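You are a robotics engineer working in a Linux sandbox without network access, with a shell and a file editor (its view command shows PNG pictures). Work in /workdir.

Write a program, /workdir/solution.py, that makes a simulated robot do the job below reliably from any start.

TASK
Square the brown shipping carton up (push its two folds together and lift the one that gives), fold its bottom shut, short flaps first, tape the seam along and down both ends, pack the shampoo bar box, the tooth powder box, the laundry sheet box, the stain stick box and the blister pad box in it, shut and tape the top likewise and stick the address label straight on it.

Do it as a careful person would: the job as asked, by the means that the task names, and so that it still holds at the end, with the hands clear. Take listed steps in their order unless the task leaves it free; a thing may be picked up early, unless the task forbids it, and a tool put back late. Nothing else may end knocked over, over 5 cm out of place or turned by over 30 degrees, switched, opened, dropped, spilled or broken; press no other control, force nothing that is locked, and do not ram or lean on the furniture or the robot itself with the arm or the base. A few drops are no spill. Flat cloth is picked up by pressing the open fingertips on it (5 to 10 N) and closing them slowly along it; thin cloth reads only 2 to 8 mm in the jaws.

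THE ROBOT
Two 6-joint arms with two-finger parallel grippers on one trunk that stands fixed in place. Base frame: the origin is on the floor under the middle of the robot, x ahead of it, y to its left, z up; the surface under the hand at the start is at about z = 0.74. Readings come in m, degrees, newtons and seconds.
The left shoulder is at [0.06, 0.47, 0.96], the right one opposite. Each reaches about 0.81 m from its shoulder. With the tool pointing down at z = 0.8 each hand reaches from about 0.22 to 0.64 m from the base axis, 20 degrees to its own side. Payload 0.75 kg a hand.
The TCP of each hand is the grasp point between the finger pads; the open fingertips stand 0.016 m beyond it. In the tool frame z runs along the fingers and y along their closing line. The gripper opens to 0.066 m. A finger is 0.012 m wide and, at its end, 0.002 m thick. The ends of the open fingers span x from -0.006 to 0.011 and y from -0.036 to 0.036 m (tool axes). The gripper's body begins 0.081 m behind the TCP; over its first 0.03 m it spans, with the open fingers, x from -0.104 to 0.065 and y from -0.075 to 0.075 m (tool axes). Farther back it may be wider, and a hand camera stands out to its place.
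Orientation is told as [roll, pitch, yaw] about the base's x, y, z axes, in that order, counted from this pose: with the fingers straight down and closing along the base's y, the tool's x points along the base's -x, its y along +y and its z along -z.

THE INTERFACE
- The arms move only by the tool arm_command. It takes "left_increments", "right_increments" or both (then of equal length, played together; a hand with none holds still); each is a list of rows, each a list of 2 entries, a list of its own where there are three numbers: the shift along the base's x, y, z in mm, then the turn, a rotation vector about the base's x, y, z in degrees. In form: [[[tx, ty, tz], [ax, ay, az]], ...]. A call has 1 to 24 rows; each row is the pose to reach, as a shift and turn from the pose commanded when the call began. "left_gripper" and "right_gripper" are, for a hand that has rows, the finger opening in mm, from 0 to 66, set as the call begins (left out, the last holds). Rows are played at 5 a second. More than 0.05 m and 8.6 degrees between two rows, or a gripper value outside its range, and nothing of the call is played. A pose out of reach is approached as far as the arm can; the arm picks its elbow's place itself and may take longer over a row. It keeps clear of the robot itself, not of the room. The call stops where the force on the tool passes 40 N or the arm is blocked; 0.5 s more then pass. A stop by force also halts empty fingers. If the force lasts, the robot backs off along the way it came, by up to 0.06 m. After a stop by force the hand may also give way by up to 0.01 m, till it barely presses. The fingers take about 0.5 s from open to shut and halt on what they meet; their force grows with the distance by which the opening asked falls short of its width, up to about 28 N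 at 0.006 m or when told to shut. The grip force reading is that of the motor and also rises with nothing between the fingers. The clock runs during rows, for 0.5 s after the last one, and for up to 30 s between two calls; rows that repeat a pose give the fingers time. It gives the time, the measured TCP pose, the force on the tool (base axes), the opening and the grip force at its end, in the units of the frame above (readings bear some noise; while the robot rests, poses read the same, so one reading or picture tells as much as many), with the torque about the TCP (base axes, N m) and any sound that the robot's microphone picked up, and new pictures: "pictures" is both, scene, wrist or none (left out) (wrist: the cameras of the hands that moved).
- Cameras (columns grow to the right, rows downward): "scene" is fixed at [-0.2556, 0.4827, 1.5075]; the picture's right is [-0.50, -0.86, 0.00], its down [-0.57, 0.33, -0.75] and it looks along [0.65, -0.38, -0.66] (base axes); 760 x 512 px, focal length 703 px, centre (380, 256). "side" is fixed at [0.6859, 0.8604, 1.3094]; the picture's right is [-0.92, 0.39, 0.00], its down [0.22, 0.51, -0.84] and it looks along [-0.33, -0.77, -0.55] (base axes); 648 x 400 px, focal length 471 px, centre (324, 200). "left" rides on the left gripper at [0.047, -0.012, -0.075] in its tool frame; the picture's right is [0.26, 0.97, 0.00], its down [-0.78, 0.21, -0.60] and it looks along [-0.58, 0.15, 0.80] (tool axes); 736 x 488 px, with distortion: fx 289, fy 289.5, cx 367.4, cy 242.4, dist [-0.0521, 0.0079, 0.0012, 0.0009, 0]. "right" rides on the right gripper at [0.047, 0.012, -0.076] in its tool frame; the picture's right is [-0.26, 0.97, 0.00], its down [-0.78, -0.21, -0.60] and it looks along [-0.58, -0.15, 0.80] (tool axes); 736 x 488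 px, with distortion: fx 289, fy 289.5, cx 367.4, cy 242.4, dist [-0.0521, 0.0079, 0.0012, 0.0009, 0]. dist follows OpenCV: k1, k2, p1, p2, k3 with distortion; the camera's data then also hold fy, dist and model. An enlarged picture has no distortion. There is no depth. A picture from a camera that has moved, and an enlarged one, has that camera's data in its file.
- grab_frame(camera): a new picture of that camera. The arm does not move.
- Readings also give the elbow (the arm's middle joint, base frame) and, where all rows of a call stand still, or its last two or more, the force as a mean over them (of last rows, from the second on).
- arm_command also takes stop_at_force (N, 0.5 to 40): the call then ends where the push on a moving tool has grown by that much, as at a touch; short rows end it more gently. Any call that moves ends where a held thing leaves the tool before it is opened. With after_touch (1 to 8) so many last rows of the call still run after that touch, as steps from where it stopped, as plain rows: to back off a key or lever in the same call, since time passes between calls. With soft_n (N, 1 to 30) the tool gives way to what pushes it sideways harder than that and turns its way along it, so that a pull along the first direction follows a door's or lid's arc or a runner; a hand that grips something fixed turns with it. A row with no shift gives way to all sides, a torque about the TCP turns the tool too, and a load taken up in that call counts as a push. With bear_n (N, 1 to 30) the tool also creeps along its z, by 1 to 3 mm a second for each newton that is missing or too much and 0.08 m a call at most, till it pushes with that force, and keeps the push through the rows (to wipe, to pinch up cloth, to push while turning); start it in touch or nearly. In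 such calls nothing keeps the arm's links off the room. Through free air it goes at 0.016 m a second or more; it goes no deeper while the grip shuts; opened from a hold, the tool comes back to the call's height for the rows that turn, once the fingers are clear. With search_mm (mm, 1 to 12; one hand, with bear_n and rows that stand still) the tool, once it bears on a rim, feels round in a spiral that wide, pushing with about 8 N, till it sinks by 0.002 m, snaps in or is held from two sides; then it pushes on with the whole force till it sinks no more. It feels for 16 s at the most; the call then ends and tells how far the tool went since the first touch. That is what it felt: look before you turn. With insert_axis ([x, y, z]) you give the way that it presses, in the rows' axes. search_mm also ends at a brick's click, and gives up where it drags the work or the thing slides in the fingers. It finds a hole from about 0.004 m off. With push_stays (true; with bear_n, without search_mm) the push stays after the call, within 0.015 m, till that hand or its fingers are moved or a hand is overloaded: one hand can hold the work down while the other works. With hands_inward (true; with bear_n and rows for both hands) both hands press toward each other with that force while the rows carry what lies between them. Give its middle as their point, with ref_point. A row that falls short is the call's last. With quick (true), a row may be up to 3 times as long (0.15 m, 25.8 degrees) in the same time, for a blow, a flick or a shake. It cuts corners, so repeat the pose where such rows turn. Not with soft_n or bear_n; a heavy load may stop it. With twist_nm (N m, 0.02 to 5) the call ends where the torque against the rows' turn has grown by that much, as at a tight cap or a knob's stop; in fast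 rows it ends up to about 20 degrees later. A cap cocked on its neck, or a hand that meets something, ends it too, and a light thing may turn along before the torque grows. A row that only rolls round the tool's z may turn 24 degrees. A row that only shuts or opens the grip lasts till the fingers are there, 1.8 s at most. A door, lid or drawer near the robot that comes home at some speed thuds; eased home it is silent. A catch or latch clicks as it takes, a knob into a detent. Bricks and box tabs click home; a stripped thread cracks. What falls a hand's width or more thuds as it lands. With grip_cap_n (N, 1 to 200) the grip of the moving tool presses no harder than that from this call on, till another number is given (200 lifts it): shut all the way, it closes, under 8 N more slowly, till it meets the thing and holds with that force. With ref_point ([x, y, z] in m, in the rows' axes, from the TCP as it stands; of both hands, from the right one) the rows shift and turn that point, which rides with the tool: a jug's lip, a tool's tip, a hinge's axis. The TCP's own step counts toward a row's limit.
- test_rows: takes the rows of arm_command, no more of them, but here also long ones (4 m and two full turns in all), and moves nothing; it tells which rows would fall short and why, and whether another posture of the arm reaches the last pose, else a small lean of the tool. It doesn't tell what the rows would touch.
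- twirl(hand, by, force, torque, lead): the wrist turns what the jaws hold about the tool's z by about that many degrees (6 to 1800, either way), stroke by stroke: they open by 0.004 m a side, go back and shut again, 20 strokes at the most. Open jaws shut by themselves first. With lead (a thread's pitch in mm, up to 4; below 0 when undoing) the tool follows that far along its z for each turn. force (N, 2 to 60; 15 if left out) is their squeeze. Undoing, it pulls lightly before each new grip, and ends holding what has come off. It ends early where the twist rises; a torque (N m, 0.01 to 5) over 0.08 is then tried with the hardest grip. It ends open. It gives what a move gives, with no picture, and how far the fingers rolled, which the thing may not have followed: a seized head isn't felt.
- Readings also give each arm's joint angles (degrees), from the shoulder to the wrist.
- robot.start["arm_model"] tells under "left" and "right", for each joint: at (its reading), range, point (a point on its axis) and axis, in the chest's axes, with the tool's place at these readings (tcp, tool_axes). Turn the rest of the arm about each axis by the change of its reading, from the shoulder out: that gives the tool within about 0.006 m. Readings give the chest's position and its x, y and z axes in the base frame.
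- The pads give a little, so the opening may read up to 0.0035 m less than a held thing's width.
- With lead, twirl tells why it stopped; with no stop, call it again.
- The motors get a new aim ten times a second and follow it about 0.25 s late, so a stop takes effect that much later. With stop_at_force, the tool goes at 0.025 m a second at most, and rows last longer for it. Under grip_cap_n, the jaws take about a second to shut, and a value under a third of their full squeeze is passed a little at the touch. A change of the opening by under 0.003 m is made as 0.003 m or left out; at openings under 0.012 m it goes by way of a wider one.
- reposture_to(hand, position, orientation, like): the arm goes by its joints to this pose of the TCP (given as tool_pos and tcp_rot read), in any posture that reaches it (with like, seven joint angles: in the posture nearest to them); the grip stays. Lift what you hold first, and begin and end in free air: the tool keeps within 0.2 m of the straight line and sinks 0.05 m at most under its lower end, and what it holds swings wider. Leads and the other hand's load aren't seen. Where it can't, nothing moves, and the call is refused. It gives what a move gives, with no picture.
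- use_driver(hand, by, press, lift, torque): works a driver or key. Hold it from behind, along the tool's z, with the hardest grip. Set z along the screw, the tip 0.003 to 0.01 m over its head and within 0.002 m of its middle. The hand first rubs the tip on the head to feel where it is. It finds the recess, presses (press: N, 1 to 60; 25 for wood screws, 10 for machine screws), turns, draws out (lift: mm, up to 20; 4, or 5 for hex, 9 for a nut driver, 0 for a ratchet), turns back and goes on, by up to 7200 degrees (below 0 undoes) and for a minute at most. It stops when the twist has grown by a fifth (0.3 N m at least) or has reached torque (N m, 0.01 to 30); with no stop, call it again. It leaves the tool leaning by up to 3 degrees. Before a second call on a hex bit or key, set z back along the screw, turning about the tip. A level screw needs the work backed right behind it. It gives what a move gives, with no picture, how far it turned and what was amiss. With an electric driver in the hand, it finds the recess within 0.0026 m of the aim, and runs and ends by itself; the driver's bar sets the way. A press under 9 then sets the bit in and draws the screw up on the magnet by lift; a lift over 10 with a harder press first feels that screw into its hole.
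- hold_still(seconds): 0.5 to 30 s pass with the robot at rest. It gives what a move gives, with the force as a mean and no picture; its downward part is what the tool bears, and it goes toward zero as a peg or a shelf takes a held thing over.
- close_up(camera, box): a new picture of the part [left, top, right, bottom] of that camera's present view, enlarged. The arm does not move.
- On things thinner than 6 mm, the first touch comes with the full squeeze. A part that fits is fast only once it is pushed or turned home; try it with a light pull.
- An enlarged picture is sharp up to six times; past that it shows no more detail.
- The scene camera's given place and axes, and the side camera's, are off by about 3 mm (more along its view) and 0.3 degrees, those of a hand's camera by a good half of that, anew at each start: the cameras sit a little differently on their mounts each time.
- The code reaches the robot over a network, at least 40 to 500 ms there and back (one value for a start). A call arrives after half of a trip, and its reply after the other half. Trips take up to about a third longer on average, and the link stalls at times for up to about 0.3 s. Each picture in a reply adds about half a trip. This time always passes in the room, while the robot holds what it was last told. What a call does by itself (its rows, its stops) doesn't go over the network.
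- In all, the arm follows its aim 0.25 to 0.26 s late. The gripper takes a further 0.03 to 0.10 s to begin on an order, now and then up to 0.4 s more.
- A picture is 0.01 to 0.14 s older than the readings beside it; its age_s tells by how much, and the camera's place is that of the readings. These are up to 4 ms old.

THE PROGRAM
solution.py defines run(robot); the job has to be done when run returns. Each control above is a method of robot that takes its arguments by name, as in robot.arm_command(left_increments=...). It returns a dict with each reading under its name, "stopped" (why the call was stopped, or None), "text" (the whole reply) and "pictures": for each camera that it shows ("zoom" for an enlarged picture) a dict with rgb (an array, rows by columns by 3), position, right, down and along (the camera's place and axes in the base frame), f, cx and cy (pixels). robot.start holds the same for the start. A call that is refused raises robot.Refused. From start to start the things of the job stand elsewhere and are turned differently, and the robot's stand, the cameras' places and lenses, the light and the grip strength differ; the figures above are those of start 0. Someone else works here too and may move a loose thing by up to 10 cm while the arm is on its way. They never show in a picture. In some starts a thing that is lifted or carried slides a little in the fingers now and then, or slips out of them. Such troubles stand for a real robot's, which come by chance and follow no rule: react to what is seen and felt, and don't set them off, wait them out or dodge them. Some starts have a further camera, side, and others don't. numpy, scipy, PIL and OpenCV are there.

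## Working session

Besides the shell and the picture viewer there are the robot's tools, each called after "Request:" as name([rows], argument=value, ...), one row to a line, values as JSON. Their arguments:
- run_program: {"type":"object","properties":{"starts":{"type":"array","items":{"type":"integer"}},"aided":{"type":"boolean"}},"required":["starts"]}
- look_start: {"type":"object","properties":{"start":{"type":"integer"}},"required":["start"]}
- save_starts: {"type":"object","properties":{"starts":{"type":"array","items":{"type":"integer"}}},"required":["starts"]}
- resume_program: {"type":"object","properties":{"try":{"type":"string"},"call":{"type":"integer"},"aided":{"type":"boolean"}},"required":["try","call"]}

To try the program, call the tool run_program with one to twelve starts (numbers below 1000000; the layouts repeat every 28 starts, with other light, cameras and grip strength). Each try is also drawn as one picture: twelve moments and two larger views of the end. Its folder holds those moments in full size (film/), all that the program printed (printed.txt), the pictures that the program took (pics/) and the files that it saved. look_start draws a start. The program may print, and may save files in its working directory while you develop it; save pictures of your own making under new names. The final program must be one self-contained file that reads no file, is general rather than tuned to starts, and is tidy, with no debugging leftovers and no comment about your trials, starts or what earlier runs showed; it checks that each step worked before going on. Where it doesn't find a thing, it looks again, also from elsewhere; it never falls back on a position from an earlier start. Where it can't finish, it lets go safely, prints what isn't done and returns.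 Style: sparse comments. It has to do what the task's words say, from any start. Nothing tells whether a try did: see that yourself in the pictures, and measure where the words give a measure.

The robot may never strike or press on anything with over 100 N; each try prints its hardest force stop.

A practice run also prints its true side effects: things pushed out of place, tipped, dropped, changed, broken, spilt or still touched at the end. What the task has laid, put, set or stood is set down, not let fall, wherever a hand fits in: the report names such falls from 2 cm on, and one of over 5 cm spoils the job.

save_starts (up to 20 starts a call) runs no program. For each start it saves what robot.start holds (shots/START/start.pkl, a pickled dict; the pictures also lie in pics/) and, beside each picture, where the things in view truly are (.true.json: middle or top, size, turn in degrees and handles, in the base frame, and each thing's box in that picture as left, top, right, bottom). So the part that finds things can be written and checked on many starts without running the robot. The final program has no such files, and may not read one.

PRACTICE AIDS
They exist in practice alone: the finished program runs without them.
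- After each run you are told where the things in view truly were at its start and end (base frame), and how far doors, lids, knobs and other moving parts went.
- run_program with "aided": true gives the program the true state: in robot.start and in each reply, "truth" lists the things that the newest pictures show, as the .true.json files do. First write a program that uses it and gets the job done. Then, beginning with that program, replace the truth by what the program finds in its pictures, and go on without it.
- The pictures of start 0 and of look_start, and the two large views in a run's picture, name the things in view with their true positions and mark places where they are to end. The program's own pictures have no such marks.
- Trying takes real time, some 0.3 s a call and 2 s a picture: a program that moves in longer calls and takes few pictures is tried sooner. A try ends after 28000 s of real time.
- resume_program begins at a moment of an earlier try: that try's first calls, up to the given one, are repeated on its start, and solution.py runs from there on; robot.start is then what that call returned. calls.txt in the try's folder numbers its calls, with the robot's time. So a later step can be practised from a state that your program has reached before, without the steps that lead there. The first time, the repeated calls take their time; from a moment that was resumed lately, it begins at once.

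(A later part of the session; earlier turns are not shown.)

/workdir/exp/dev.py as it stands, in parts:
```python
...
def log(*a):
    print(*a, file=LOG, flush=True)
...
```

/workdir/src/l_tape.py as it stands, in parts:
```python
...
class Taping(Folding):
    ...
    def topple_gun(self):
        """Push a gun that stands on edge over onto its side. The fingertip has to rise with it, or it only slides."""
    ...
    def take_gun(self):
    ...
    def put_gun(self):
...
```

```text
truly, parts that move: brown shipping carton back wall turns from 90 (shut) to 0 (open) degrees: 178 at the start, 45 to 178 on the way, 90.1 at the end; brown shipping carton back bottom flap turns from 90 (shut) to 0 (open) degrees: 0 at the start, -8.4 to 90.3 on the way, 51.8 at the end; brown shipping carton back top flap turns from 90 (shut) to 0 (open) degrees: 0 at the start, -0.8 to 1.8 on the way, 0.9 at the end; brown shipping carton left wall turns from 90 (shut) to 0 (open) degrees: 2 at the start, 2 to 135 on the way, 89.9 at the end; brown shipping carton front bottom flap turns from 90 (shut) to 0 (open) degrees: 0 at the start, -4.9 to 90.3 on the way, 51.9 at the end; brown shipping carton left bottom flap turns from 90 (shut) to 0 (open) degrees: 0 at the start, 0 to 103 on the way, 87.4 at the end; brown shipping carton front top flap turns from 90 (shut) to 0 (open) degrees: 0 at the start, 0 to 3.4 on the way, 1.1 at the end; brown shipping carton left top flap turns from 90 (shut) to 0 (open) degrees: 0 at the start, 0 to 0.4 on the way, 0.3 at the end
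Gave up: the arms were stopped: out of reach. Not done: drop 1; drop 2

start 54: the program ran to its end; ended at 507 s after 322 calls; force stops 0; side effects: none; picture: runs/079_start54/film.png
truly, at the start (base frame, m): brown shipping carton middle [0.423, 0.145, 0.742], turned -96.0 degrees; shampoo bar box middle [0.499, 0.537, 0.757], turned -27.0 degrees; brown shipping carton inside top [0.379, 0.15, 0.828], turned -96.0 degrees; tooth powder box middle [0.386, 0.497, 0.758], turned 83.0 degrees; laundry sheet box middle [0.302, 0.346, 0.755], turned -26.0 degrees; stain stick box middle [0.45, 0.38, 0.756], turned -91.0 degrees; blister pad box middle [0.564, 0.408, 0.753], turned 50.0 degrees; address label middle [0.647, -0.303, 0.815], turned -75.0 degrees; brown shipping carton back bottom flap middle [0.312, -0.014, 0.752], turned to 0.0 degrees (shut 90.0, open 0.0); brown shipping carton right bottom flap middle [0.313, -0.049, 0.745], turned to -0.0 degrees (shut 90.0, open 0.0); brown shipping carton back wall middle [0.406, -0.024, 0.752], turned to 178.0 degrees (shut 90.0, open 0.0); brown shipping carton front bottom flap middle [0.33, 0.155, 0.742], turned to 0.0 degrees (shut 90.0, open 0.0); brown shipping carton left bottom flap middle [0.337, 0.19, 0.749], turned to 0.0 degrees (shut 90.0, open 0.0); brown shipping carton left wall middle [0.427, 0.18, 0.749], turned to 2.0 degrees (shut 90.0, open 0.0); brown shipping carton back top flap middle [0.499, -0.033, 0.752], turned to 0.0 degrees (shut 90.0, open 0.0); red tape gun middle [0.389, -0.223, 0.769], turned 10.0 degrees
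truly, at the end (base frame, m): brown shipping carton middle [0.273, 0.244, 0.876], turned -144.0 degrees; shampoo bar box middle [0.499, 0.537, 0.757], turned -27.0 degrees; tooth powder box middle [0.386, 0.497, 0.758], turned 83.0 degrees; laundry sheet box middle [0.44, 0.648, 0.755], turned 24.0 degrees; stain stick box middle [0.45, 0.38, 0.756], turned -91.0 degrees; blister pad box middle [0.564, 0.408, 0.753], turned 50.0 degrees; address label middle [0.647, -0.303, 0.815], turned -75.0 degrees; red tape gun middle [0.39, -0.226, 0.769], turned 10.0 degrees; brown shipping carton front bottom flap middle [0.293, 0.216, 0.954], turned to 52.1 degrees (shut 90.0, open 0.0); brown shipping carton left bottom flap middle [0.386, 0.22, 0.924], turned to 88.5 degrees (shut 90.0, open 0.0); brown shipping carton back bottom flap middle [0.353, 0.129, 0.954], turned to 52.2 degrees (shut 90.0, open 0.0); brown shipping carton right bottom flap middle [0.26, 0.125, 0.924], turned to 88.5 degrees (shut 90.0, open 0.0); brown shipping carton left wall middle [0.421, 0.245, 0.876], turned to 88.6 degrees (shut 90.0, open 0.0); brown shipping carton back wall middle [0.373, 0.102, 0.876], turned to 91.4 degrees (shut 90.0, open 0.0); brown shipping carton right wall middle [0.225, 0.1, 0.876], turned to 88.6 degrees (shut 90.0, open 0.0); brown shipping carton front top flap middle [0.274, 0.243, 0.783], turned to 1.2 degrees (shut 90.0, open 0.0)
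truly, parts that move: brown shipping carton back bottom flap turns from 90 (shut) to 0 (open) degrees: 0 at the start, -8.1 to 90.3 on the way, 52.2 at the end; brown shipping carton right bottom flap turns from 90 (shut) to 0 (open) degrees: -0 at the start, -0 to 106.2 on the way, 88.5 at the end; brown shipping carton back wall turns from 90 (shut) to 0 (open) degrees: 178 at the start, 45 to 178 on the way, 91.4 at the end; brown shipping carton front bottom flap turns from 90 (shut) to 0 (open) degrees: 0 at the start, -3.7 to 90.3 on the way, 52.1 at the end; brown shipping carton left bottom flap turns from 90 (shut) to 0 (open) degrees: 0 at the start, 0 to 105.8 on the way, 88.5 at the end; brown shipping carton left wall turns from 90 (shut) to 0 (open) degrees: 2 at the start, 2 to 135 on the way, 88.6 at the end; brown shipping carton back top flap turns from 90 (shut) to 0 (open) degrees: 0 at the start, -0.4 to 0.9 on the way, 0.9 at the end; brown shipping carton right wall turns from 90 (shut) to 0 (open) degrees: 2 at the start, 2 to 135 on the way, 88.6 at the end

start 30: the program ran to its end; ended at 585 s after 342 calls; force stops 0; side effects: none; picture: runs/079_start30/film.png
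truly, at the start (base frame, m): brown shipping carton middle [0.353, 0.095, 0.742], turned -91.0 degrees; shampoo bar box middle [0.27, 0.51, 0.757], turned 117.0 degrees; brown shipping carton inside top [0.308, 0.095, 0.828], turned -91.0 degrees; tooth powder box middle [0.446, 0.499, 0.758], turned -16.0 degrees; laundry sheet box middle [0.392, 0.304, 0.755], turned -119.0 degrees; stain stick box middle [0.576, 0.132, 0.756], turned -32.0 degrees; blister pad box middle [0.544, 0.397, 0.753], turned -84.0 degrees; address label middle [0.475, -0.442, 0.815], turned -114.0 degrees; brown shipping carton back wall middle [0.349, -0.075, 0.752], turned to 178.0 degrees (shut 90.0, open 0.0); brown shipping carton back top flap middle [0.443, -0.077, 0.752], turned to 0.0 degrees (shut 90.0, open 0.0); brown shipping carton back bottom flap middle [0.256, -0.073, 0.752], turned to 0.0 degrees (shut 90.0, open 0.0); brown shipping carton left wall middle [0.354, 0.13, 0.749], turned to 2.0 degrees (shut 90.0, open 0.0); brown shipping carton front top flap middle [0.447, 0.093, 0.742], turned to 0.0 degrees (shut 90.0, open 0.0); brown shipping carton front bottom flap middle [0.259, 0.097, 0.742], turned to 0.0 degrees (shut 90.0, open 0.0); brown shipping carton left top flap middle [0.443, 0.128, 0.749], turned to 0.0 degrees (shut 90.0, open 0.0); brown shipping carton left bottom flap middle [0.264, 0.132, 0.749], turned to 0.0 degrees (shut 90.0, open 0.0)
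truly, at the end (base frame, m): brown shipping carton middle [0.218, 0.221, 0.876], turned -110.0 degrees; shampoo bar box middle [0.27, 0.51, 0.757], turned 117.0 degrees; brown shipping carton inside top [0.299, 0.192, 0.921], turned -110.0 degrees; tooth powder box middle [0.446, 0.499, 0.758], turned -16.0 degrees; laundry sheet box middle [0.446, 0.624, 0.755], turned -159.0 degrees; stain stick box middle [0.444, 0.344, 0.756], turned -43.0 degrees; blister pad box middle [0.544, 0.397, 0.753], turned -84.0 degrees; address label middle [0.475, -0.442, 0.815], turned -114.0 degrees; red tape gun middle [0.4, -0.27, 0.769], turned 9.0 degrees; brown shipping carton front bottom flap middle [0.25, 0.21, 0.954], turned to 52.3 degrees (shut 90.0, open 0.0); brown shipping carton left bottom flap middle [0.326, 0.265, 0.925], turned to 87.8 degrees (shut 90.0, open 0.0); brown shipping carton back bottom flap middle [0.349, 0.172, 0.955], turned to 50.3 degrees (shut 90.0, open 0.0); brown shipping carton left wall middle [0.341, 0.305, 0.876], turned to 89.5 degrees (shut 90.0, open 0.0); brown shipping carton right bottom flap middle [0.273, 0.117, 0.925], turned to 87.7 degrees (shut 90.0, open 0.0); label feeder middle [0.499, -0.453, 0.777], turned -114.0 degrees; brown shipping carton back wall middle [0.381, 0.161, 0.876], turned to 90.5 degrees (shut 90.0, open 0.0)
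truly, parts that move: brown shipping carton back wall turns from 90 (shut) to 0 (open) degrees: 178 at the start, 45 to 178 on the way, 90.5 at the end; brown shipping carton back top flap turns from 90 (shut) to 0 (open) degrees: 0 at the start, -1 to 1.7 on the way, 1.7 at the end; brown shipping carton back bottom flap turns from 90 (shut) to 0 (open) degrees: 0 at the start, -9.9 to 90.3 on the way, 50.3 at the end; brown shipping carton left wall turns from 90 (shut) to 0 (open) degrees: 2 at the start, 2 to 135 on the way, 89.5 at the end; brown shipping carton front top flap turns from 90 (shut) to 0 (open) degrees: 0 at the start, 0 to 3.6 on the way, 1.1 at the end; brown shipping carton front bottom flap turns from 90 (shut) to 0 (open) degrees: 0 at the start, -3.5 to 90.3 on the way, 52.3 at the end; brown shipping carton left top flap turns from 90 (shut) to 0 (open) degrees: 0 at the start, 0 to 0.2 on the way, 0.2 at the end; brown shipping carton left bottom flap turns from 90 (shut) to 0 (open) degrees: 0 at the start, 0 to 106.9 on the way, 87.8 at the end

start 28: the program ran to its end; ended at 490 s after 260 calls; force stops 1, the hardest at 40 N; side effects: none; picture: runs/079_start28/film.png
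truly, at the start (base frame, m): brown shipping carton middle [0.451, 0.082, 0.742], turned -99.0 degrees; shampoo bar box middle [0.273, 0.3, 0.757], turned -28.0 degrees; brown shipping carton inside top [0.407, 0.089, 0.828], turned -99.0 degrees; tooth powder box middle [0.384, 0.282, 0.758], turned -41.0 degrees; laundry sheet box middle [0.294, 0.47, 0.755], turned -89.0 degrees; stain stick box middle [0.493, 0.265, 0.756], turned -157.0 degrees; blister pad box middle [0.45, 0.438, 0.753], turned -33.0 degrees; address label middle [0.521, -0.453, 0.815], turned -78.0 degrees; brown shipping carton back bottom flap middle [0.333, -0.072, 0.752], turned to 0.0 degrees (shut 90.0, open 0.0); brown shipping carton right bottom flap middle [0.332, -0.107, 0.745], turned to -0.0 degrees (shut 90.0, open 0.0); brown shipping carton left bottom flap middle [0.368, 0.13, 0.749], turned to 0.0 degrees (shut 90.0, open 0.0); brown shipping carton back wall middle [0.426, -0.086, 0.752], turned to 178.0 degrees (shut 90.0, open 0.0); brown shipping carton right wall middle [0.421, -0.121, 0.745], turned to 2.0 degrees (shut 90.0, open 0.0); brown shipping carton front bottom flap middle [0.359, 0.096, 0.742], turned to 0.0 degrees (shut 90.0, open 0.0); brown shipping carton left wall middle [0.457, 0.117, 0.749], turned to 2.0 degrees (shut 90.0, open 0.0); brown shipping carton back top flap middle [0.519, -0.1, 0.752], turned to 0.0 degrees (shut 90.0, open 0.0)
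truly, at the end (base frame, m): brown shipping carton middle [0.288, 0.004, 0.876], turned -88.0 degrees; shampoo bar box middle [0.454, 0.608, 0.757], turned 19.0 degrees; brown shipping carton inside top [0.375, 0.007, 0.921], turned -88.0 degrees; tooth powder box middle [0.399, 0.345, 0.758], turned -43.0 degrees; laundry sheet box middle [0.294, 0.47, 0.755], turned -89.0 degrees; stain stick box middle [0.493, 0.265, 0.756], turned -157.0 degrees; blister pad box middle [0.45, 0.438, 0.753], turned -33.0 degrees; address label middle [0.521, -0.453, 0.815], turned -78.0 degrees; brown shipping carton right wall middle [0.38, -0.115, 0.876], turned to 89.9 degrees (shut 90.0, open 0.0); brown shipping carton right bottom flap middle [0.378, -0.072, 0.925], turned to 87.5 degrees (shut 90.0, open 0.0); red tape gun middle [0.502, -0.214, 0.769], turned 47.0 degrees; brown shipping carton right top flap middle [0.379, -0.115, 0.787], turned to 0.0 degrees (shut 90.0, open 0.0); brown shipping carton left bottom flap middle [0.372, 0.086, 0.925], turned to 87.5 degrees (shut 90.0, open 0.0); brown shipping carton left wall middle [0.371, 0.129, 0.876], turned to 89.9 degrees (shut 90.0, open 0.0); label feeder middle [0.547, -0.447, 0.777], turned -78.0 degrees; brown shipping carton back bottom flap middle [0.428, 0.009, 0.954], turned to 52.3 degrees (shut 90.0, open 0.0)
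truly, parts that move: brown shipping carton back bottom flap turns from 90 (shut) to 0 (open) degrees: 0 at the start, -9.5 to 90.3 on the way, 52.3 at the end; brown shipping carton right bottom flap turns from 90 (shut) to 0 (open) degrees: -0 at the start, -0 to 106.1 on the way, 87.5 at the end; brown shipping carton left bottom flap turns from 90 (shut) to 0 (open) degrees: 0 at the start, 0 to 105.5 on the way, 87.5 at the end; brown shipping carton back wall turns from 90 (shut) to 0 (open) degrees: 178 at the start, 45 to 178 on the way, 90.1 at the end; brown shipping carton right wall turns from 90 (shut) to 0 (open) degrees: 2 at the start, 2 to 135 on the way, 89.9 at the end; brown shipping carton front bottom flap turns from 90 (shut) to 0 (open) degrees: 0 at the start, -3.4 to 90.3 on the way, 52.3 at the end; brown shipping carton left wall turns from 90 (shut) to 0 (open) degrees: 2 at the start, 2 to 135 on the way, 89.9 at the end; brown shipping carton back top flap turns from 90 (shut) to 0 (open) degrees: 0 at the start, -1.6 to 0.8 on the way, 0.8 at the end
Gave up: the arms were stopped: out of reach. Not done: drop 0; drop 1; drop 2

start 41: the program ran to its end; ended at 697 s after 483 calls; force stops 0; side effects: none; picture: runs/079_start41/film.png
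truly, at the start (base frame, m): brown shipping carton middle [0.395, -0.134, 0.742], turned -59.0 degrees; shampoo bar box middle [0.316, 0.051, 0.757], turned 86.0 degrees; brown shipping carton inside top [0.357, -0.157, 0.828], turned -59.0 degrees; tooth powder box middle [0.428, 0.084, 0.758], turned 149.0 degrees; laundry sheet box middle [0.46, 0.381, 0.755], turned 138.0 degrees; stain stick box middle [0.525, 0.169, 0.756], turned -19.0 degrees; blister pad box middle [0.658, -0.157, 0.753], turned -106.0 degrees; address label middle [0.679, -0.551, 0.815], turned -89.0 degrees; brown shipping carton left top flap middle [0.453, -0.057, 0.749], turned to 0.0 degrees (shut 90.0, open 0.0); brown shipping carton left wall middle [0.376, -0.104, 0.749], turned to 2.0 degrees (shut 90.0, open 0.0); brown shipping carton front top flap middle [0.475, -0.085, 0.742], turned to 0.0 degrees (shut 90.0, open 0.0); brown shipping carton front bottom flap middle [0.315, -0.183, 0.742], turned to 0.0 degrees (shut 90.0, open 0.0); brown shipping carton left bottom flap middle [0.3, -0.151, 0.749], turned to 0.0 degrees (shut 90.0, open 0.0); brown shipping carton back bottom flap middle [0.403, -0.328, 0.752], turned to 0.0 degrees (shut 90.0, open 0.0); brown shipping carton back wall middle [0.483, -0.279, 0.752], turned to 178.0 degrees (shut 90.0, open 0.0); brown shipping carton right bottom flap middle [0.425, -0.356, 0.745], turned to -0.0 degrees (shut 90.0, open 0.0)
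truly, at the end (base frame, m): brown shipping carton middle [0.29, -0.004, 0.876], turned -78.0 degrees; shampoo bar box middle [0.578, 0.438, 0.757], turned -4.0 degrees; brown shipping carton inside top [0.375, 0.014, 0.921], turned -78.0 degrees; tooth powder box middle [0.561, 0.279, 0.758], turned 158.0 degrees; laundry sheet box middle [0.46, 0.381, 0.755], turned 138.0 degrees; stain stick box middle [0.421, 0.298, 0.756], turned -27.0 degrees; blister pad box middle [0.316, 0.422, 0.753], turned -142.0 degrees; address label middle [0.679, -0.551, 0.815], turned -89.0 degrees; brown shipping carton right bottom flap middle [0.391, -0.064, 0.925], turned to 87.4 degrees (shut 90.0, open 0.0); brown shipping carton front bottom flap middle [0.323, 0.003, 0.954], turned to 51.9 degrees (shut 90.0, open 0.0); brown shipping carton right wall middle [0.4, -0.106, 0.876], turned to 89.9 degrees (shut 90.0, open 0.0); brown shipping carton left bottom flap middle [0.359, 0.091, 0.925], turned to 87.4 degrees (shut 90.0, open 0.0); brown shipping carton left wall middle [0.351, 0.133, 0.876], turned to 89.9 degrees (shut 90.0, open 0.0); brown shipping carton back bottom flap middle [0.427, 0.024, 0.954], turned to 51.9 degrees (shut 90.0, open 0.0); brown shipping carton right top flap middle [0.4, -0.106, 0.787], turned to 0.0 degrees (shut 90.0, open 0.0); red tape gun middle [0.373, -0.226, 0.767], turned -13.0 degrees
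truly, parts that move: brown shipping carton left top flap turns from 90 (shut) to 0 (open) degrees: 0 at the start, 0 to 0.3 on the way, 0.3 at the end; brown shipping carton left wall turns from 90 (shut) to 0 (open) degrees: 2 at the start, 2 to 135 on the way, 89.9 at the end; brown shipping carton front top flap turns from 90 (shut) to 0 (open) degrees: 0 at the start, -7.5 to 1.8 on the way, -1.6 at the end; brown shipping carton front bottom flap turns from 90 (shut) to 0 (open) degrees: 0 at the start, -3.7 to 90.3 on the way, 51.9 at the end; brown shipping carton left bottom flap turns from 90 (shut) to 0 (open) degrees: 0 at the start, 0 to 107 on the way, 87.4 at the end; brown shipping carton back bottom flap turns from 90 (shut) to 0 (open) degrees: 0 at the start, -8.9 to 90.3 on the way, 51.9 at the end; brown shipping carton back wall turns from 90 (shut) to 0 (open) degrees: 178 at the start, 45 to 178 on the way, 90.1 at the end; brown shipping carton right bottom flap turns from 90 (shut) to 0 (open) degrees: -0 at the start, -0 to 104.3 on the way, 87.4 at the end
Gave up: something is in the right hand's way. Not done: drop 2

start 37: the program ran to its end; ended at 719 s after 433 calls; force stops 0; side effects: none; picture: runs/079_start37/film.png
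truly, at the start (base frame, m): brown shipping carton middle [0.447, 0.091, 0.742], turned -94.0 degrees; shampoo bar box middle [0.374, 0.376, 0.757], turned -178.0 degrees; brown shipping carton inside top [0.402, 0.095, 0.828], turned -94.0 degrees; tooth powder box middle [0.51, 0.356, 0.758], turned -23.0 degrees; laundry sheet box middle [0.598, 0.466, 0.755], turned 5.0 degrees; stain stick box middle [0.545, 0.561, 0.756], turned -170.0 degrees; blister pad box middle [0.732, 0.308, 0.753], turned -6.0 degrees; address label middle [0.538, -0.456, 0.815], turned -97.0 degrees; brown shipping carton back bottom flap middle [0.34, -0.071, 0.752], turned to 0.0 degrees (shut 90.0, open 0.0); brown shipping carton front bottom flap middle [0.353, 0.098, 0.742], turned to 0.0 degrees (shut 90.0, open 0.0); brown shipping carton back wall middle [0.434, -0.078, 0.752], turned to 178.0 degrees (shut 90.0, open 0.0); brown shipping carton left bottom flap middle [0.36, 0.133, 0.749], turned to 0.0 degrees (shut 90.0, open 0.0); brown shipping carton left wall middle [0.449, 0.126, 0.749], turned to 2.0 degrees (shut 90.0, open 0.0); brown shipping carton back top flap middle [0.527, -0.085, 0.752], turned to 0.0 degrees (shut 90.0, open 0.0); brown shipping carton front top flap middle [0.54, 0.084, 0.742], turned to 0.0 degrees (shut 90.0, open 0.0); brown shipping carton left top flap middle [0.539, 0.119, 0.749], turned to 0.0 degrees (shut 90.0, open 0.0)
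truly, at the end (base frame, m): brown shipping carton middle [0.321, 0.055, 0.876], turned -75.0 degrees; shampoo bar box middle [0.374, 0.376, 0.757], turned -178.0 degrees; brown shipping carton inside top [0.405, 0.077, 0.921], turned -75.0 degrees; tooth powder box middle [0.51, 0.356, 0.758], turned -23.0 degrees; laundry sheet box middle [0.598, 0.466, 0.755], turned 5.0 degrees; stain stick box middle [0.545, 0.561, 0.756], turned -170.0 degrees; blister pad box middle [0.442, 0.645, 0.753], turned -1.0 degrees; address label middle [0.538, -0.456, 0.815], turned -97.0 degrees; brown shipping carton right bottom flap middle [0.425, 0.001, 0.925], turned to 87.4 degrees (shut 90.0, open 0.0); brown shipping carton back bottom flap middle [0.456, 0.09, 0.954], turned to 51.7 degrees (shut 90.0, open 0.0); brown shipping carton front bottom flap middle [0.354, 0.063, 0.954], turned to 51.8 degrees (shut 90.0, open 0.0); brown shipping carton right wall middle [0.436, -0.041, 0.876], turned to 89.9 degrees (shut 90.0, open 0.0); brown shipping carton back wall middle [0.489, 0.099, 0.876], turned to 90.1 degrees (shut 90.0, open 0.0); brown shipping carton left bottom flap middle [0.385, 0.153, 0.925], turned to 87.4 degrees (shut 90.0, open 0.0); brown shipping carton left wall middle [0.374, 0.195, 0.876], turned to 89.9 degrees (shut 90.0, open 0.0); brown shipping carton right top flap middle [0.436, -0.04, 0.787], turned to 1.2 degrees (shut 90.0, open 0.0)
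truly, parts that move: brown shipping carton back bottom flap turns from 90 (shut) to 0 (open) degrees: 0 at the start, -9.2 to 90.3 on the way, 51.7 at the end; brown shipping carton front bottom flap turns from 90 (shut) to 0 (open) degrees: 0 at the start, -5.5 to 90.3 on the way, 51.8 at the end; brown shipping carton back wall turns from 90 (shut) to 0 (open) degrees: 178 at the start, 45 to 178 on the way, 90.1 at the end; brown shipping carton left bottom flap turns from 90 (shut) to 0 (open) degrees: 0 at the start, 0 to 103.4 on the way, 87.4 at the end; brown shipping carton left wall turns from 90 (shut) to 0 (open) degrees: 2 at the start, 2 to 135 on the way, 89.9 at the end; brown shipping carton back top flap turns from 90 (shut) to 0 (open) degrees: 0 at the start, -2.4 to 0.5 on the way, 0.4 at the end; brown shipping carton front top flap turns from 90 (shut) to 0 (open) degrees: 0 at the start, 0 to 5.4 on the way, 2 at the end; brown shipping carton left top flap turns from 90 (shut) to 0 (open) degrees: 0 at the start, 0 to 0 on the way, 0 at the end
Gave up: the tape gun stands on edge. Not done: drop 2

start 52: the program ran to its end; ended at 631 s after 400 calls; force stops 0; side effects: none; picture: runs/079_start52/film.png
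truly, at the start (base frame, m): brown shipping carton middle [0.403, 0.055, 0.742], turned -90.0 degrees; shampoo bar box middle [0.269, 0.313, 0.757], turned 33.0 degrees; brown shipping carton inside top [0.358, 0.055, 0.828], turned -90.0 degrees; tooth powder box middle [0.503, 0.239, 0.758], turned 34.0 degrees; laundry sheet box middle [0.577, 0.371, 0.755], turned -21.0 degrees; stain stick box middle [0.44, 0.406, 0.756], turned 2.0 degrees; blister pad box middle [0.603, -0.06, 0.753], turned 166.0 degrees; address label middle [0.513, -0.48, 0.815], turned -90.0 degrees; brown shipping carton back bottom flap middle [0.309, -0.115, 0.752], turned to 0.0 degrees (shut 90.0, open 0.0); brown shipping carton back wall middle [0.403, -0.115, 0.752], turned to 178.0 degrees (shut 90.0, open 0.0); brown shipping carton front bottom flap middle [0.309, 0.055, 0.742], turned to 0.0 degrees (shut 90.0, open 0.0); brown shipping carton left bottom flap middle [0.313, 0.09, 0.749], turned to 0.0 degrees (shut 90.0, open 0.0); brown shipping carton left wall middle [0.403, 0.09, 0.749], turned to 2.0 degrees (shut 90.0, open 0.0); brown shipping carton back top flap middle [0.497, -0.115, 0.752], turned to 0.0 degrees (shut 90.0, open 0.0); brown shipping carton left top flap middle [0.493, 0.09, 0.749], turned to 0.0 degrees (shut 90.0, open 0.0); brown shipping carton front top flap middle [0.497, 0.055, 0.742], turned to 0.0 degrees (shut 90.0, open 0.0)
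truly, at the end (base frame, m): brown shipping carton middle [0.269, 0.005, 0.876], turned -86.0 degrees; shampoo bar box middle [0.269, 0.313, 0.757], turned 33.0 degrees; brown shipping carton inside top [0.355, 0.01, 0.921], turned -86.0 degrees; tooth powder box middle [0.473, 0.516, 0.758], turned 31.0 degrees; laundry sheet box middle [0.577, 0.371, 0.755], turned -21.0 degrees; stain stick box middle [0.44, 0.406, 0.756], turned 2.0 degrees; blister pad box middle [0.434, 0.298, 0.753], turned 155.0 degrees; address label middle [0.513, -0.48, 0.815], turned -90.0 degrees; brown shipping carton front bottom flap middle [0.303, 0.007, 0.954], turned to 52.1 degrees (shut 90.0, open 0.0); brown shipping carton left bottom flap middle [0.351, 0.089, 0.925], turned to 87.5 degrees (shut 90.0, open 0.0); brown shipping carton right bottom flap middle [0.36, -0.068, 0.925], turned to 87.5 degrees (shut 90.0, open 0.0); brown shipping carton back bottom flap middle [0.408, 0.013, 0.954], turned to 52.1 degrees (shut 90.0, open 0.0); brown shipping carton left wall middle [0.348, 0.132, 0.876], turned to 89.9 degrees (shut 90.0, open 0.0); brown shipping carton front top flap middle [0.27, 0.005, 0.783], turned to 1.4 degrees (shut 90.0, open 0.0); brown shipping carton right wall middle [0.363, -0.111, 0.876], turned to 89.9 degrees (shut 90.0, open 0.0); brown shipping carton back wall middle [0.442, 0.016, 0.876], turned to 90.1 degrees (shut 90.0, open 0.0)
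truly, parts that move: brown shipping carton back bottom flap turns from 90 (shut) to 0 (open) degrees: 0 at the start, -9.9 to 90.3 on the way, 52.1 at the end; brown shipping carton back wall turns from 90 (shut) to 0 (open) degrees: 178 at the start, 45 to 178 on the way, 90.1 at the end; brown shipping carton front bottom flap turns from 90 (shut) to 0 (open) degrees: 0 at the start, -4.3 to 90.3 on the way, 52.1 at the end; brown shipping carton left bottom flap turns from 90 (shut) to 0 (open) degrees: 0 at the start, 0 to 104.2 on the way, 87.5 at the end; brown shipping carton left wall turns from 90 (shut) to 0 (open) degrees: 2 at the start, 2 to 135 on the way, 89.9 at the end; brown shipping carton back top flap turns from 90 (shut) to 0 (open) degrees: 0 at the start, -1.6 to 1.3 on the way, 0.1 at the end; brown shipping carton left top flap turns from 90 (shut) to 0 (open) degrees: 0 at the start, 0 to 0 on the way, 0 at the end; brown shipping carton front top flap turns from 90 (shut) to 0 (open) degrees: 0 at the start, 0 to 3.8 on the way, 1.4 at the end
Gave up: the arms were stopped: out of reach. Not done: drop 2

start 47: the program ran to its end; ended at 570 s after 357 calls; force stops 0; side effects: none; picture: runs/079_start47/film.png
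truly, at the start (base frame, m): brown shipping carton middle [0.498, 0.195, 0.742], turned -87.0 degrees; shampoo bar box middle [0.444, 0.383, 0.757], turned -67.0 degrees; brown shipping carton inside top [0.453, 0.193, 0.828], turned -87.0 degrees; tooth powder box middle [0.46, 0.587, 0.758], turned -41.0 degrees; laundry sheet box middle [0.705, 0.459, 0.755], turned 101.0 degrees; stain stick box middle [0.706, 0.176, 0.756], turned -135.0 degrees; blister pad box middle [0.592, 0.396, 0.753], turned -60.0 degrees; address label middle [0.536, -0.395, 0.815], turned -77.0 degrees; brown shipping carton left bottom flap middle [0.406, 0.226, 0.749], turned to 0.0 degrees (shut 90.0, open 0.0); brown shipping carton back bottom flap middle [0.412, 0.021, 0.752], turned to 0.0 degrees (shut 90.0, open 0.0); brown shipping carton left wall middle [0.496, 0.23, 0.749], turned to 2.0 degrees (shut 90.0, open 0.0); brown shipping carton front bottom flap middle [0.404, 0.19, 0.742], turned to 0.0 degrees (shut 90.0, open 0.0); brown shipping carton left top flap middle [0.586, 0.234, 0.749], turned to 0.0 degrees (shut 90.0, open 0.0); brown shipping carton back wall middle [0.506, 0.025, 0.752], turned to 178.0 degrees (shut 90.0, open 0.0); brown shipping carton front top flap middle [0.591, 0.2, 0.742], turned to 0.0 degrees (shut 90.0, open 0.0); brown shipping carton back top flap middle [0.6, 0.03, 0.752], turned to 0.0 degrees (shut 90.0, open 0.0)
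truly, at the end (base frame, m): brown shipping carton middle [0.379, 0.03, 0.876], turned -91.0 degrees; shampoo bar box middle [0.444, 0.383, 0.757], turned -67.0 degrees; brown shipping carton inside top [0.466, 0.028, 0.921], turned -91.0 degrees; tooth powder box middle [0.46, 0.587, 0.758], turned -41.0 degrees; laundry sheet box middle [0.643, 0.46, 0.755], turned 101.0 degrees; stain stick box middle [0.565, 0.66, 0.756], turned 176.0 degrees; blister pad box middle [0.477, 0.483, 0.753], turned 156.0 degrees; address label middle [0.536, -0.395, 0.815], turned -77.0 degrees; brown shipping carton left bottom flap middle [0.468, 0.107, 0.925], turned to 87.5 degrees (shut 90.0, open 0.0); brown shipping carton left wall middle [0.469, 0.15, 0.876], turned to 89.9 degrees (shut 90.0, open 0.0); brown shipping carton right bottom flap middle [0.464, -0.05, 0.925], turned to 87.5 degrees (shut 90.0, open 0.0); brown shipping carton right wall middle [0.463, -0.093, 0.876], turned to 89.9 degrees (shut 90.0, open 0.0); brown shipping carton front bottom flap middle [0.413, 0.03, 0.954], turned to 52.3 degrees (shut 90.0, open 0.0); brown shipping carton back bottom flap middle [0.518, 0.027, 0.954], turned to 52.3 degrees (shut 90.0, open 0.0); brown shipping carton left top flap middle [0.469, 0.15, 0.787], turned to 0.4 degrees (shut 90.0, open 0.0); red tape gun middle [0.516, -0.217, 0.789], turned 30.0 degrees
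truly, parts that move: brown shipping carton left bottom flap turns from 90 (shut) to 0 (open) degrees: 0 at the start, 0 to 104.7 on the way, 87.5 at the end; brown shipping carton back bottom flap turns from 90 (shut) to 0 (open) degrees: 0 at the start, -9.4 to 90.3 on the way, 52.3 at the end; brown shipping carton left wall turns from 90 (shut) to 0 (open) degrees: 2 at the start, 2 to 135 on the way, 89.9 at the end; brown shipping carton front bottom flap turns from 90 (shut) to 0 (open) degrees: 0 at the start, -3.6 to 90.3 on the way, 52.3 at the end; brown shipping carton left top flap turns from 90 (shut) to 0 (open) degrees: 0 at the start, 0 to 0.4 on the way, 0.4 at the end; brown shipping carton back wall turns from 90 (shut) to 0 (open) degrees: 178 at the start, 45 to 178 on the way, 90.1 at the end; brown shipping carton front top flap turns from 90 (shut) to 0 (open) degrees: 0 at the start, -0.1 to 4.1 on the way, 0.6 at the end; brown shipping carton back top flap turns from 90 (shut) to 0 (open) degrees: 0 at the start, -1.4 to 3.8 on the way, 1.3 at the end
Gave up: the tape gun stands on edge. Not done: drop 0; drop 1; drop 2
```

```bash
cd /workdir && cat > tools/gunlog.sh <<'E'
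#!/bin/bash
# gunlog.sh RUN STARTS: what became of a dropped gun
cd /workdir; r=$(printf %03d $1); shift
for s in "$@"; do echo "--- $s"; sed -n '/ drop 0 /,$p' runs/${r}_start$s/log.txt | grep -a -E "NOTE cut|^!!!!|see find_gun|topple_gun:1[0-9]+ .*STOP|topple_gun:14|put_gun:14|take_gun:13" \
| sed -E -e 's/NOTE cut (.*)/\ncut\1/' -e 's/!!!! \[([0-9]+)\] [^:]*: (the arms were stopped: |the tape gun )?(.{0,32}).*/!\1 \3;/' -e 's/ *see find_gun (\[[^]]*\]\/-?[0-9]*) (err (\[[^]]*\])\/([-0-9.]*))? *(BAD|NONE)?.*/\1\5/' -e 's/.*topple_gun.*/TOPPLE/' -e 's/.*put_gun.*/PUT/' -e 's/.*take_gun.*w=([0-9]*).*/GRIP\1/' -e 's/, /,/g' -e 's/!([0-9]*) dropped on purpose;/@\1/' | uniq | tr '\n' ' ' | sed 's/ cut/\ncut/g'; echo; done
E
chmod +x tools/gunlog.sh; tools/gunlog.sh 79 29 45 42 54 30 28 41 37 52 47 | cut -c1-520
```

```text
--- 29

cut(8,5) [343,-407,769]/19 GRIP21 @181 [347,-459,769]/40 GRIP21 PUT 
cut(8,6) [343,-409,769]/18 GRIP21 @238 [330,-485,769]/30 GRIP21 PUT 
cut(12,4) [343,-409,769]/18 GRIP21 @297 [323,-175,767]/-15 GRIP21 PUT 
--- 45

cut(8,5) [368,-299,769]/-2 GRIP21 @182 [345,-334,769]/6 GRIP22 PUT 
cut(8,6) [371,-303,769]/-2 GRIP21 @239 [315,-294,808]/23BAD TOPPLE [315,-294,808]/23BAD !275 stands on edge; [315,-294,808]/23BAD TOPPLE [315,-294,808]/23BAD !311 stands on edge; [315,-294,808]/23BAD TOPPLE [315,-294,808]/23BAD !347 stands on edge; [315,-294,808]/23BAD TOPPLE [315,-294,808]/23BAD !383 stands on edge; 
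--- 42

cut(8,6) [380,-308,769]/19 GRIP21 @194 [399,-378,769]/34 GRIP21 PUT 
cut(8,8) [379,-314,769]/18 GRIP21 @252 [340,-249,767]/33 GRIP21 !286 stopped in row 8 (right hand): t; [318,-253,767]/35 GRIP21 !319 stopped in row 5 (right hand): t; [311,-248,768]/40 !350 out of reach; [311,-248,768]/40 !381 out of reach; 
--- 54

cut(8,8) [386,-226,769]/10 GRIP21 @162 [370,-261,769]/-5 GRIP21 PUT 
cut(8,7) [387,-228,769]/9 GRIP21 @218 [344,-326,769]/-8 GRIP21 PUT 
cut(12,6) [388,-228,769]/9 GRIP21 @276 [340,-174,767]/83 [338,-175,767]/83 GRIP21 PUT 
--- 30

cut(8,7) [407,-266,769]/10 GRIP21 @178 [498,-323,798]/29 GRIP22 PUT 
cut(8,4) [406,-268,769]/8 GRIP22 @235 [414,-286,769]/-5 GRIP22 PUT 
cut(12,8) [410,-268,769]/8 GRIP22 @295 [389,-179,767]/3 GRIP22 PUT 
--- 28

cut(8,4) [509,-310,769]/-3 GRIP21 @183 [328,-328,769]/6BAD GRIP21 !224 stopped in row 13 (right hand): ; !230 out of reach; !244 out of reach; !250 out of reach; 
--- 41

cut(8,6) [455,-538,769]/12 GRIP21 @243 [437,-603,769]/39 GRIP21 PUT 
cut(8,7) [442,-539,769]/11 GRIP21 @300 [453,-589,769]/36 GRIP21 PUT 
cut(12,4) [442,-542,769]/11 GRIP21 @359 [327,-285,767]/-4 GRIP21 !393 stopped in row 12 (right hand): ; [368,-223,767]/-13 !421 something is in the right hand's; [368,-223,767]/-13 !449 something is in the right hand's; [368,-223,767]/-13 !477 something is in the right hand's; 
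--- 37

cut(8,6) [572,-255,769]/8 GRIP21 @161 [485,-365,769]/20 GRIP22 PUT 
cut(8,4) [570,-258,769]/7 GRIP21 @219 [510,-328,769]/7 GRIP21 PUT 
cut(12,3) [570,-257,769]/7 GRIP21 @278 [518,-100,801]/-105BAD [518,-100,801]/-105 TOPPLE [580,-105,789]/-75 !316 stands on edge; [580,-105,789]/-75 TOPPLE [630,-90,789]/-56 !353 stands on edge; [630,-90,789]/-56 TOPPLE [672,-58,789]/-39 !389 stands on edge; [672,-58,789]/-39 TOPPLE [680,-49,789]/-34 !427 stands on edge; 
--- 52

cut(8,5) [422,-338,769]/10 GRIP21 @196 [472,-381,769]/22 GRIP21 PUT 
cut(8,8) [422,-340,769]/9 GRIP21 @253 [366,-274,767]/43 [364,-273,767]/42 GRIP21 PUT 
cut(12,3) [421,-343,769]/9 GRIP21 @316 [320,-174,786]/-13 [320,-174,786]/-13BAD !344 out of reach; !350 out of reach; !356 out of reach; [320,-174,786]/-13BAD [320,-174,786]/-13NONE [320,-174,786]/-13BAD TOPPLE !394 out of reach; 
--- 47

cut(8,6) [644,-160,769]/14 GRIP21 @206 [479,-264,789]/56 TOPPLE [520,-288,789]/33 !242 stands on edge; [520,-288,789]/33 TOPPLE [532,-277,789]/15 !278 stands on edge; [532,-277,789]/15 [532,-277,789]/15BAD TOPPLE [526,-263,789]/13 !315 stands on edge; [526,-263,789]/13 TOPPLE [511,-214,789]/30 !351 stands on edge; 
```

```bash
cd /workdir && p(){ grep -a -E "^\[($2)\]" runs/079_start$1/log.txt | sed -e 's/# f=[^|]*//' -e 's/ r=\[[^]]*\]//' -e 's/; the commanded[^|]*//' -e 's/(the readings are[^|]*//' -e 's/approached as far as the arm can//' | cut -c1-${3:-250}; echo; }; echo 42; p 42 "28[3-6]|31[7-9]|349|350"; echo 41; p 41 "39[0-3]|41[89]|42[01]"; echo 28; p 28 "21[6-9]|22[0-9]|230|24[34]"; echo 52; p 52 "34[34]|39[34]" 330; echo 45; p 45 "26[4-8]"
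```

```text
42
[284] take_gun:12  | r [266 -272 781] d=[-1.8 1.6 0.3] F=[0 0 3] w=59.9 q=[44 12 138 -2 26 -168] 
[285] take_gun:13  | r [267 -273 781] d=[-0.9 0.7 0.1] F=[0 0 5] w=21.6 q=[44 12 138 -2 26 -167] 
[286] take_gun:22 stopped in row 8 (right hand): the held thing left the tool| r [217 -306 879] d=[-0.0 -0.0 -0.0] F=[-1 -1 -1] w=0.0 q=[50 -23 153 -9 35 -157] 
[317] take_gun:12  | r [247 -276 785] d=[-0.7 -0.2 0.1] F=[2 1 4] w=59.6 q=[46 9 142 -2 25 -168] 
[318] take_gun:13  | r [249 -278 785] d=[1.0 -2.0 -0.3] F=[0 -3 1] w=21.6 q=[46 10 142 -2 25 -168] 
[319] take_gun:22 stopped in row 5 (right hand): the held thing left the tool| r [215 -305 844] d=[-0.0 -0.0 -0.0] F=[-1 -1 0] w=0.0 q=[49 -14 153 -6 29 -162] 
[350] take_gun:12  | r [242 -281 796] d=[-0.0 -0.0 -0.0] F=[1 1 4] w=59.9 q=[46 4 149 -4 16 -171] || right hand out of reach : row 5 (row 5: the arm would meet the robot's body; short by 0.011 m and 0.0 degrees)

41
[391] take_gun:12  | r [254 -264 785] d=[-0.2 -0.8 0.2] F=[0 0 4] w=59.7 q=[55 11 141 -32 22 -94] 
[392] take_gun:13  | r [253 -264 784] d=[-1.5 -0.7 -0.5] F=[0 -2 4] w=21.9 q=[55 11 141 -31 23 -95] 
[393] take_gun:22 stopped in row 12 (right hand): the held thing left the tool| r [343 -268 937] d=[-0.0 -0.0 -0.0] F=[1 1 -2] w=5.4 q=[49 -8 130 -38 43 -104] 
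[420] take_gun:7  | r [306 -194 864] d=[1.7 -1.7 -1.3] F=[-5 -4 1] w=59.9 q=[47 14 111 2 55 -122] 
[421] take_gun:8  | r [318 -188 847] d=[13.2 3.9 16.7] F=[-2 -7 26] w=59.9 q=[46 16 112 2 49 -122] 

28
[216] take_gun:22  | r [110 -361 969] d=[-1.1 0.3 -1.3] F=[5 3 -4] w=21.7 q=[46 -36 141 14 87 -140] 
[217] take_gun:26  | r [140 -358 1049] d=[-1.0 0.2 -1.1] F=[-2 -2 -9] w=21.7 q=[40 -33 123 12 102 -143] 
[218] put_gun:2  | r [568 -325 1045] d=[-0.8 -2.5 -4.5] F=[-12 -5 -9] w=21.7 q=[19 24 61 -5 76 -174] 
[219] see_grip:3  | r [569 -325 1046] d=[-0.4 -2.3 -4.1] F=[-12 -5 -9] w=21.7 q=[19 24 61 -5 76 -174] 
[221] put_gun:5  | r [413 -311 987] d=[-0.1 -0.3 -3.0] F=[7 7 -5] w=21.7 q=[44 -9 136 -86 38 -175] 
[222] put_gun:6  | r [412 -311 989] d=[-0.8 -0.7 -0.8] F=[6 5 -5] w=21.7 q=[44 -10 136 -86 38 -175] 
[223] put_gun:8  | r [411 -310 970] d=[-1.2 0.4 -3.2] F=[2 0 0] w=21.7 q=[44 -7 138 -91 38 -174] 
[224] put_gun:9 stopped in row 13 (right hand): the force on the tool passed its limit at 40 N | r [327 -291 913] d=[-0.0 -0.0 -0.0] F=[5 4 -1] w=22.8 q=[54 -10 143 -63 34 -173] 
[227] back_off:2  | l [306 276 1087] d=[-0.1 0.0 -0.1] F=[3 -1 -1] w=65.5 q=[2 -23 134 74 74 65] | r [326 -292 913] d=[-1.0 -0.5 0.2] r=[-0.0 0.0 0.3] F=[1 -1 0] w=22.6 q=[54 -10 144 -63 34 -173] 
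[228] open_free_hands:3  | l [306 277 1086] d=[-0.5 0.4 -0.7] F=[1 -1 -2] w=49.6 q=[2 -23 134 74 74 65] 
[229] back_off:14  | l [306 277 1099] d=[-0.1 0.6 -1.3] F=[0 0 -5] w=49.6 q=[1 -24 132 73 75 68] | r [301 -294 1037] d=[-5.6 -2.9 -7.9] r=[19.1 1.2 -21.7] F=[2 1 -9] w=21.7 q=[58 -27 130 -39 57 -174] 
[230] put_gun:2  | r [301 -294 1037] d=[-0.0 -0.0 -0.0] F=[0 2 -7] w=21.7 q=[59 -27 130 -39 58 -175] || right hand out of reach : row 1 (row 1: joint 6 at its end (1 is at the shoulder); short by 0.005 m and 5.0 degrees)
[243] put_gun:11  | r [432 -315 780] d=[7.0 -2.2 8.6] F=[3 -1 10] w=21.7 q=[28 23 124 -41 14 -170] 
[244] put_gun:12  | r [431 -315 780] d=[-0.0 -0.0 -0.0] F=[1 0 1] w=59.8 q=[28 23 124 -40 15 -170] || right hand out of reach : row 1 (row 1: the arm can't take that pose from this posture; short by 0.0 m and 5.0 degrees)

52
[344] topple_gun:13  | r [137 -91 850] d=[-0.0 -0.0 -0.0] F=[-2 -12 10] w=0.0 q=[78 43 75 0 105 -173] || right hand out of reach : row 7 (row 7: the arm would meet the robot's body; short by 0.008 m and 1.0 degrees)
[393] topple_gun:13  | r [145 -73 860] d=[2.5 3.9 1.0] F=[0 -2 2] w=0.0 q=[78 46 66 -1 111 -174] 
[394] topple_gun:14  | r [144 -74 850] d=[-0.0 -0.0 -0.0] F=[2 6 9] w=0.0 q=[78 47 66 -1 110 -174] || right hand out of reach : row 2 (row 2: the arm would meet the robot's body; short by 0.013 m and 0.0 degrees)

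45
[266] topple_gun:13  | r [102 -320 993] d=[-0.8 -2.5 0.3] F=[1 -1 1] w=0.0 q=[91 -12 126 -14 105 160] 
[267] topple_gun:14  | r [130 -389 1003] d=[-1.8 -2.6 0.2] F=[0 0 -5] w=0.0 q=[84 -26 136 -19 107 151] 
[268] see_gun:6  | r [237 -385 1086] d=[-2.5 -0.6 3.4] F=[-3 1 -4] w=65.9 q=[5 -27 114 21 102 128] 
```

```bash
cd /workdir && python - <<'E'
import glob,cv2,numpy as np
ims=[]
for s in (45,42,28,41,37,52,47):
    f=sorted(glob.glob('runs/079_start%d/film/*.png'%s))[-1]; i=cv2.imread(f); cv2.putText(i,str(s),(30,30),0,1,(0,0,255),2); ims.append(i)
ims.append(ims[0]*0)
cv2.imwrite('view/m.png',cv2.resize(np.vstack([np.hstack(ims[k:k+2]) for k in range(0,8,2)]),None,fx=0.85,fy=0.85,interpolation=cv2.INTER_AREA))
E
```

```text
(no output)
```

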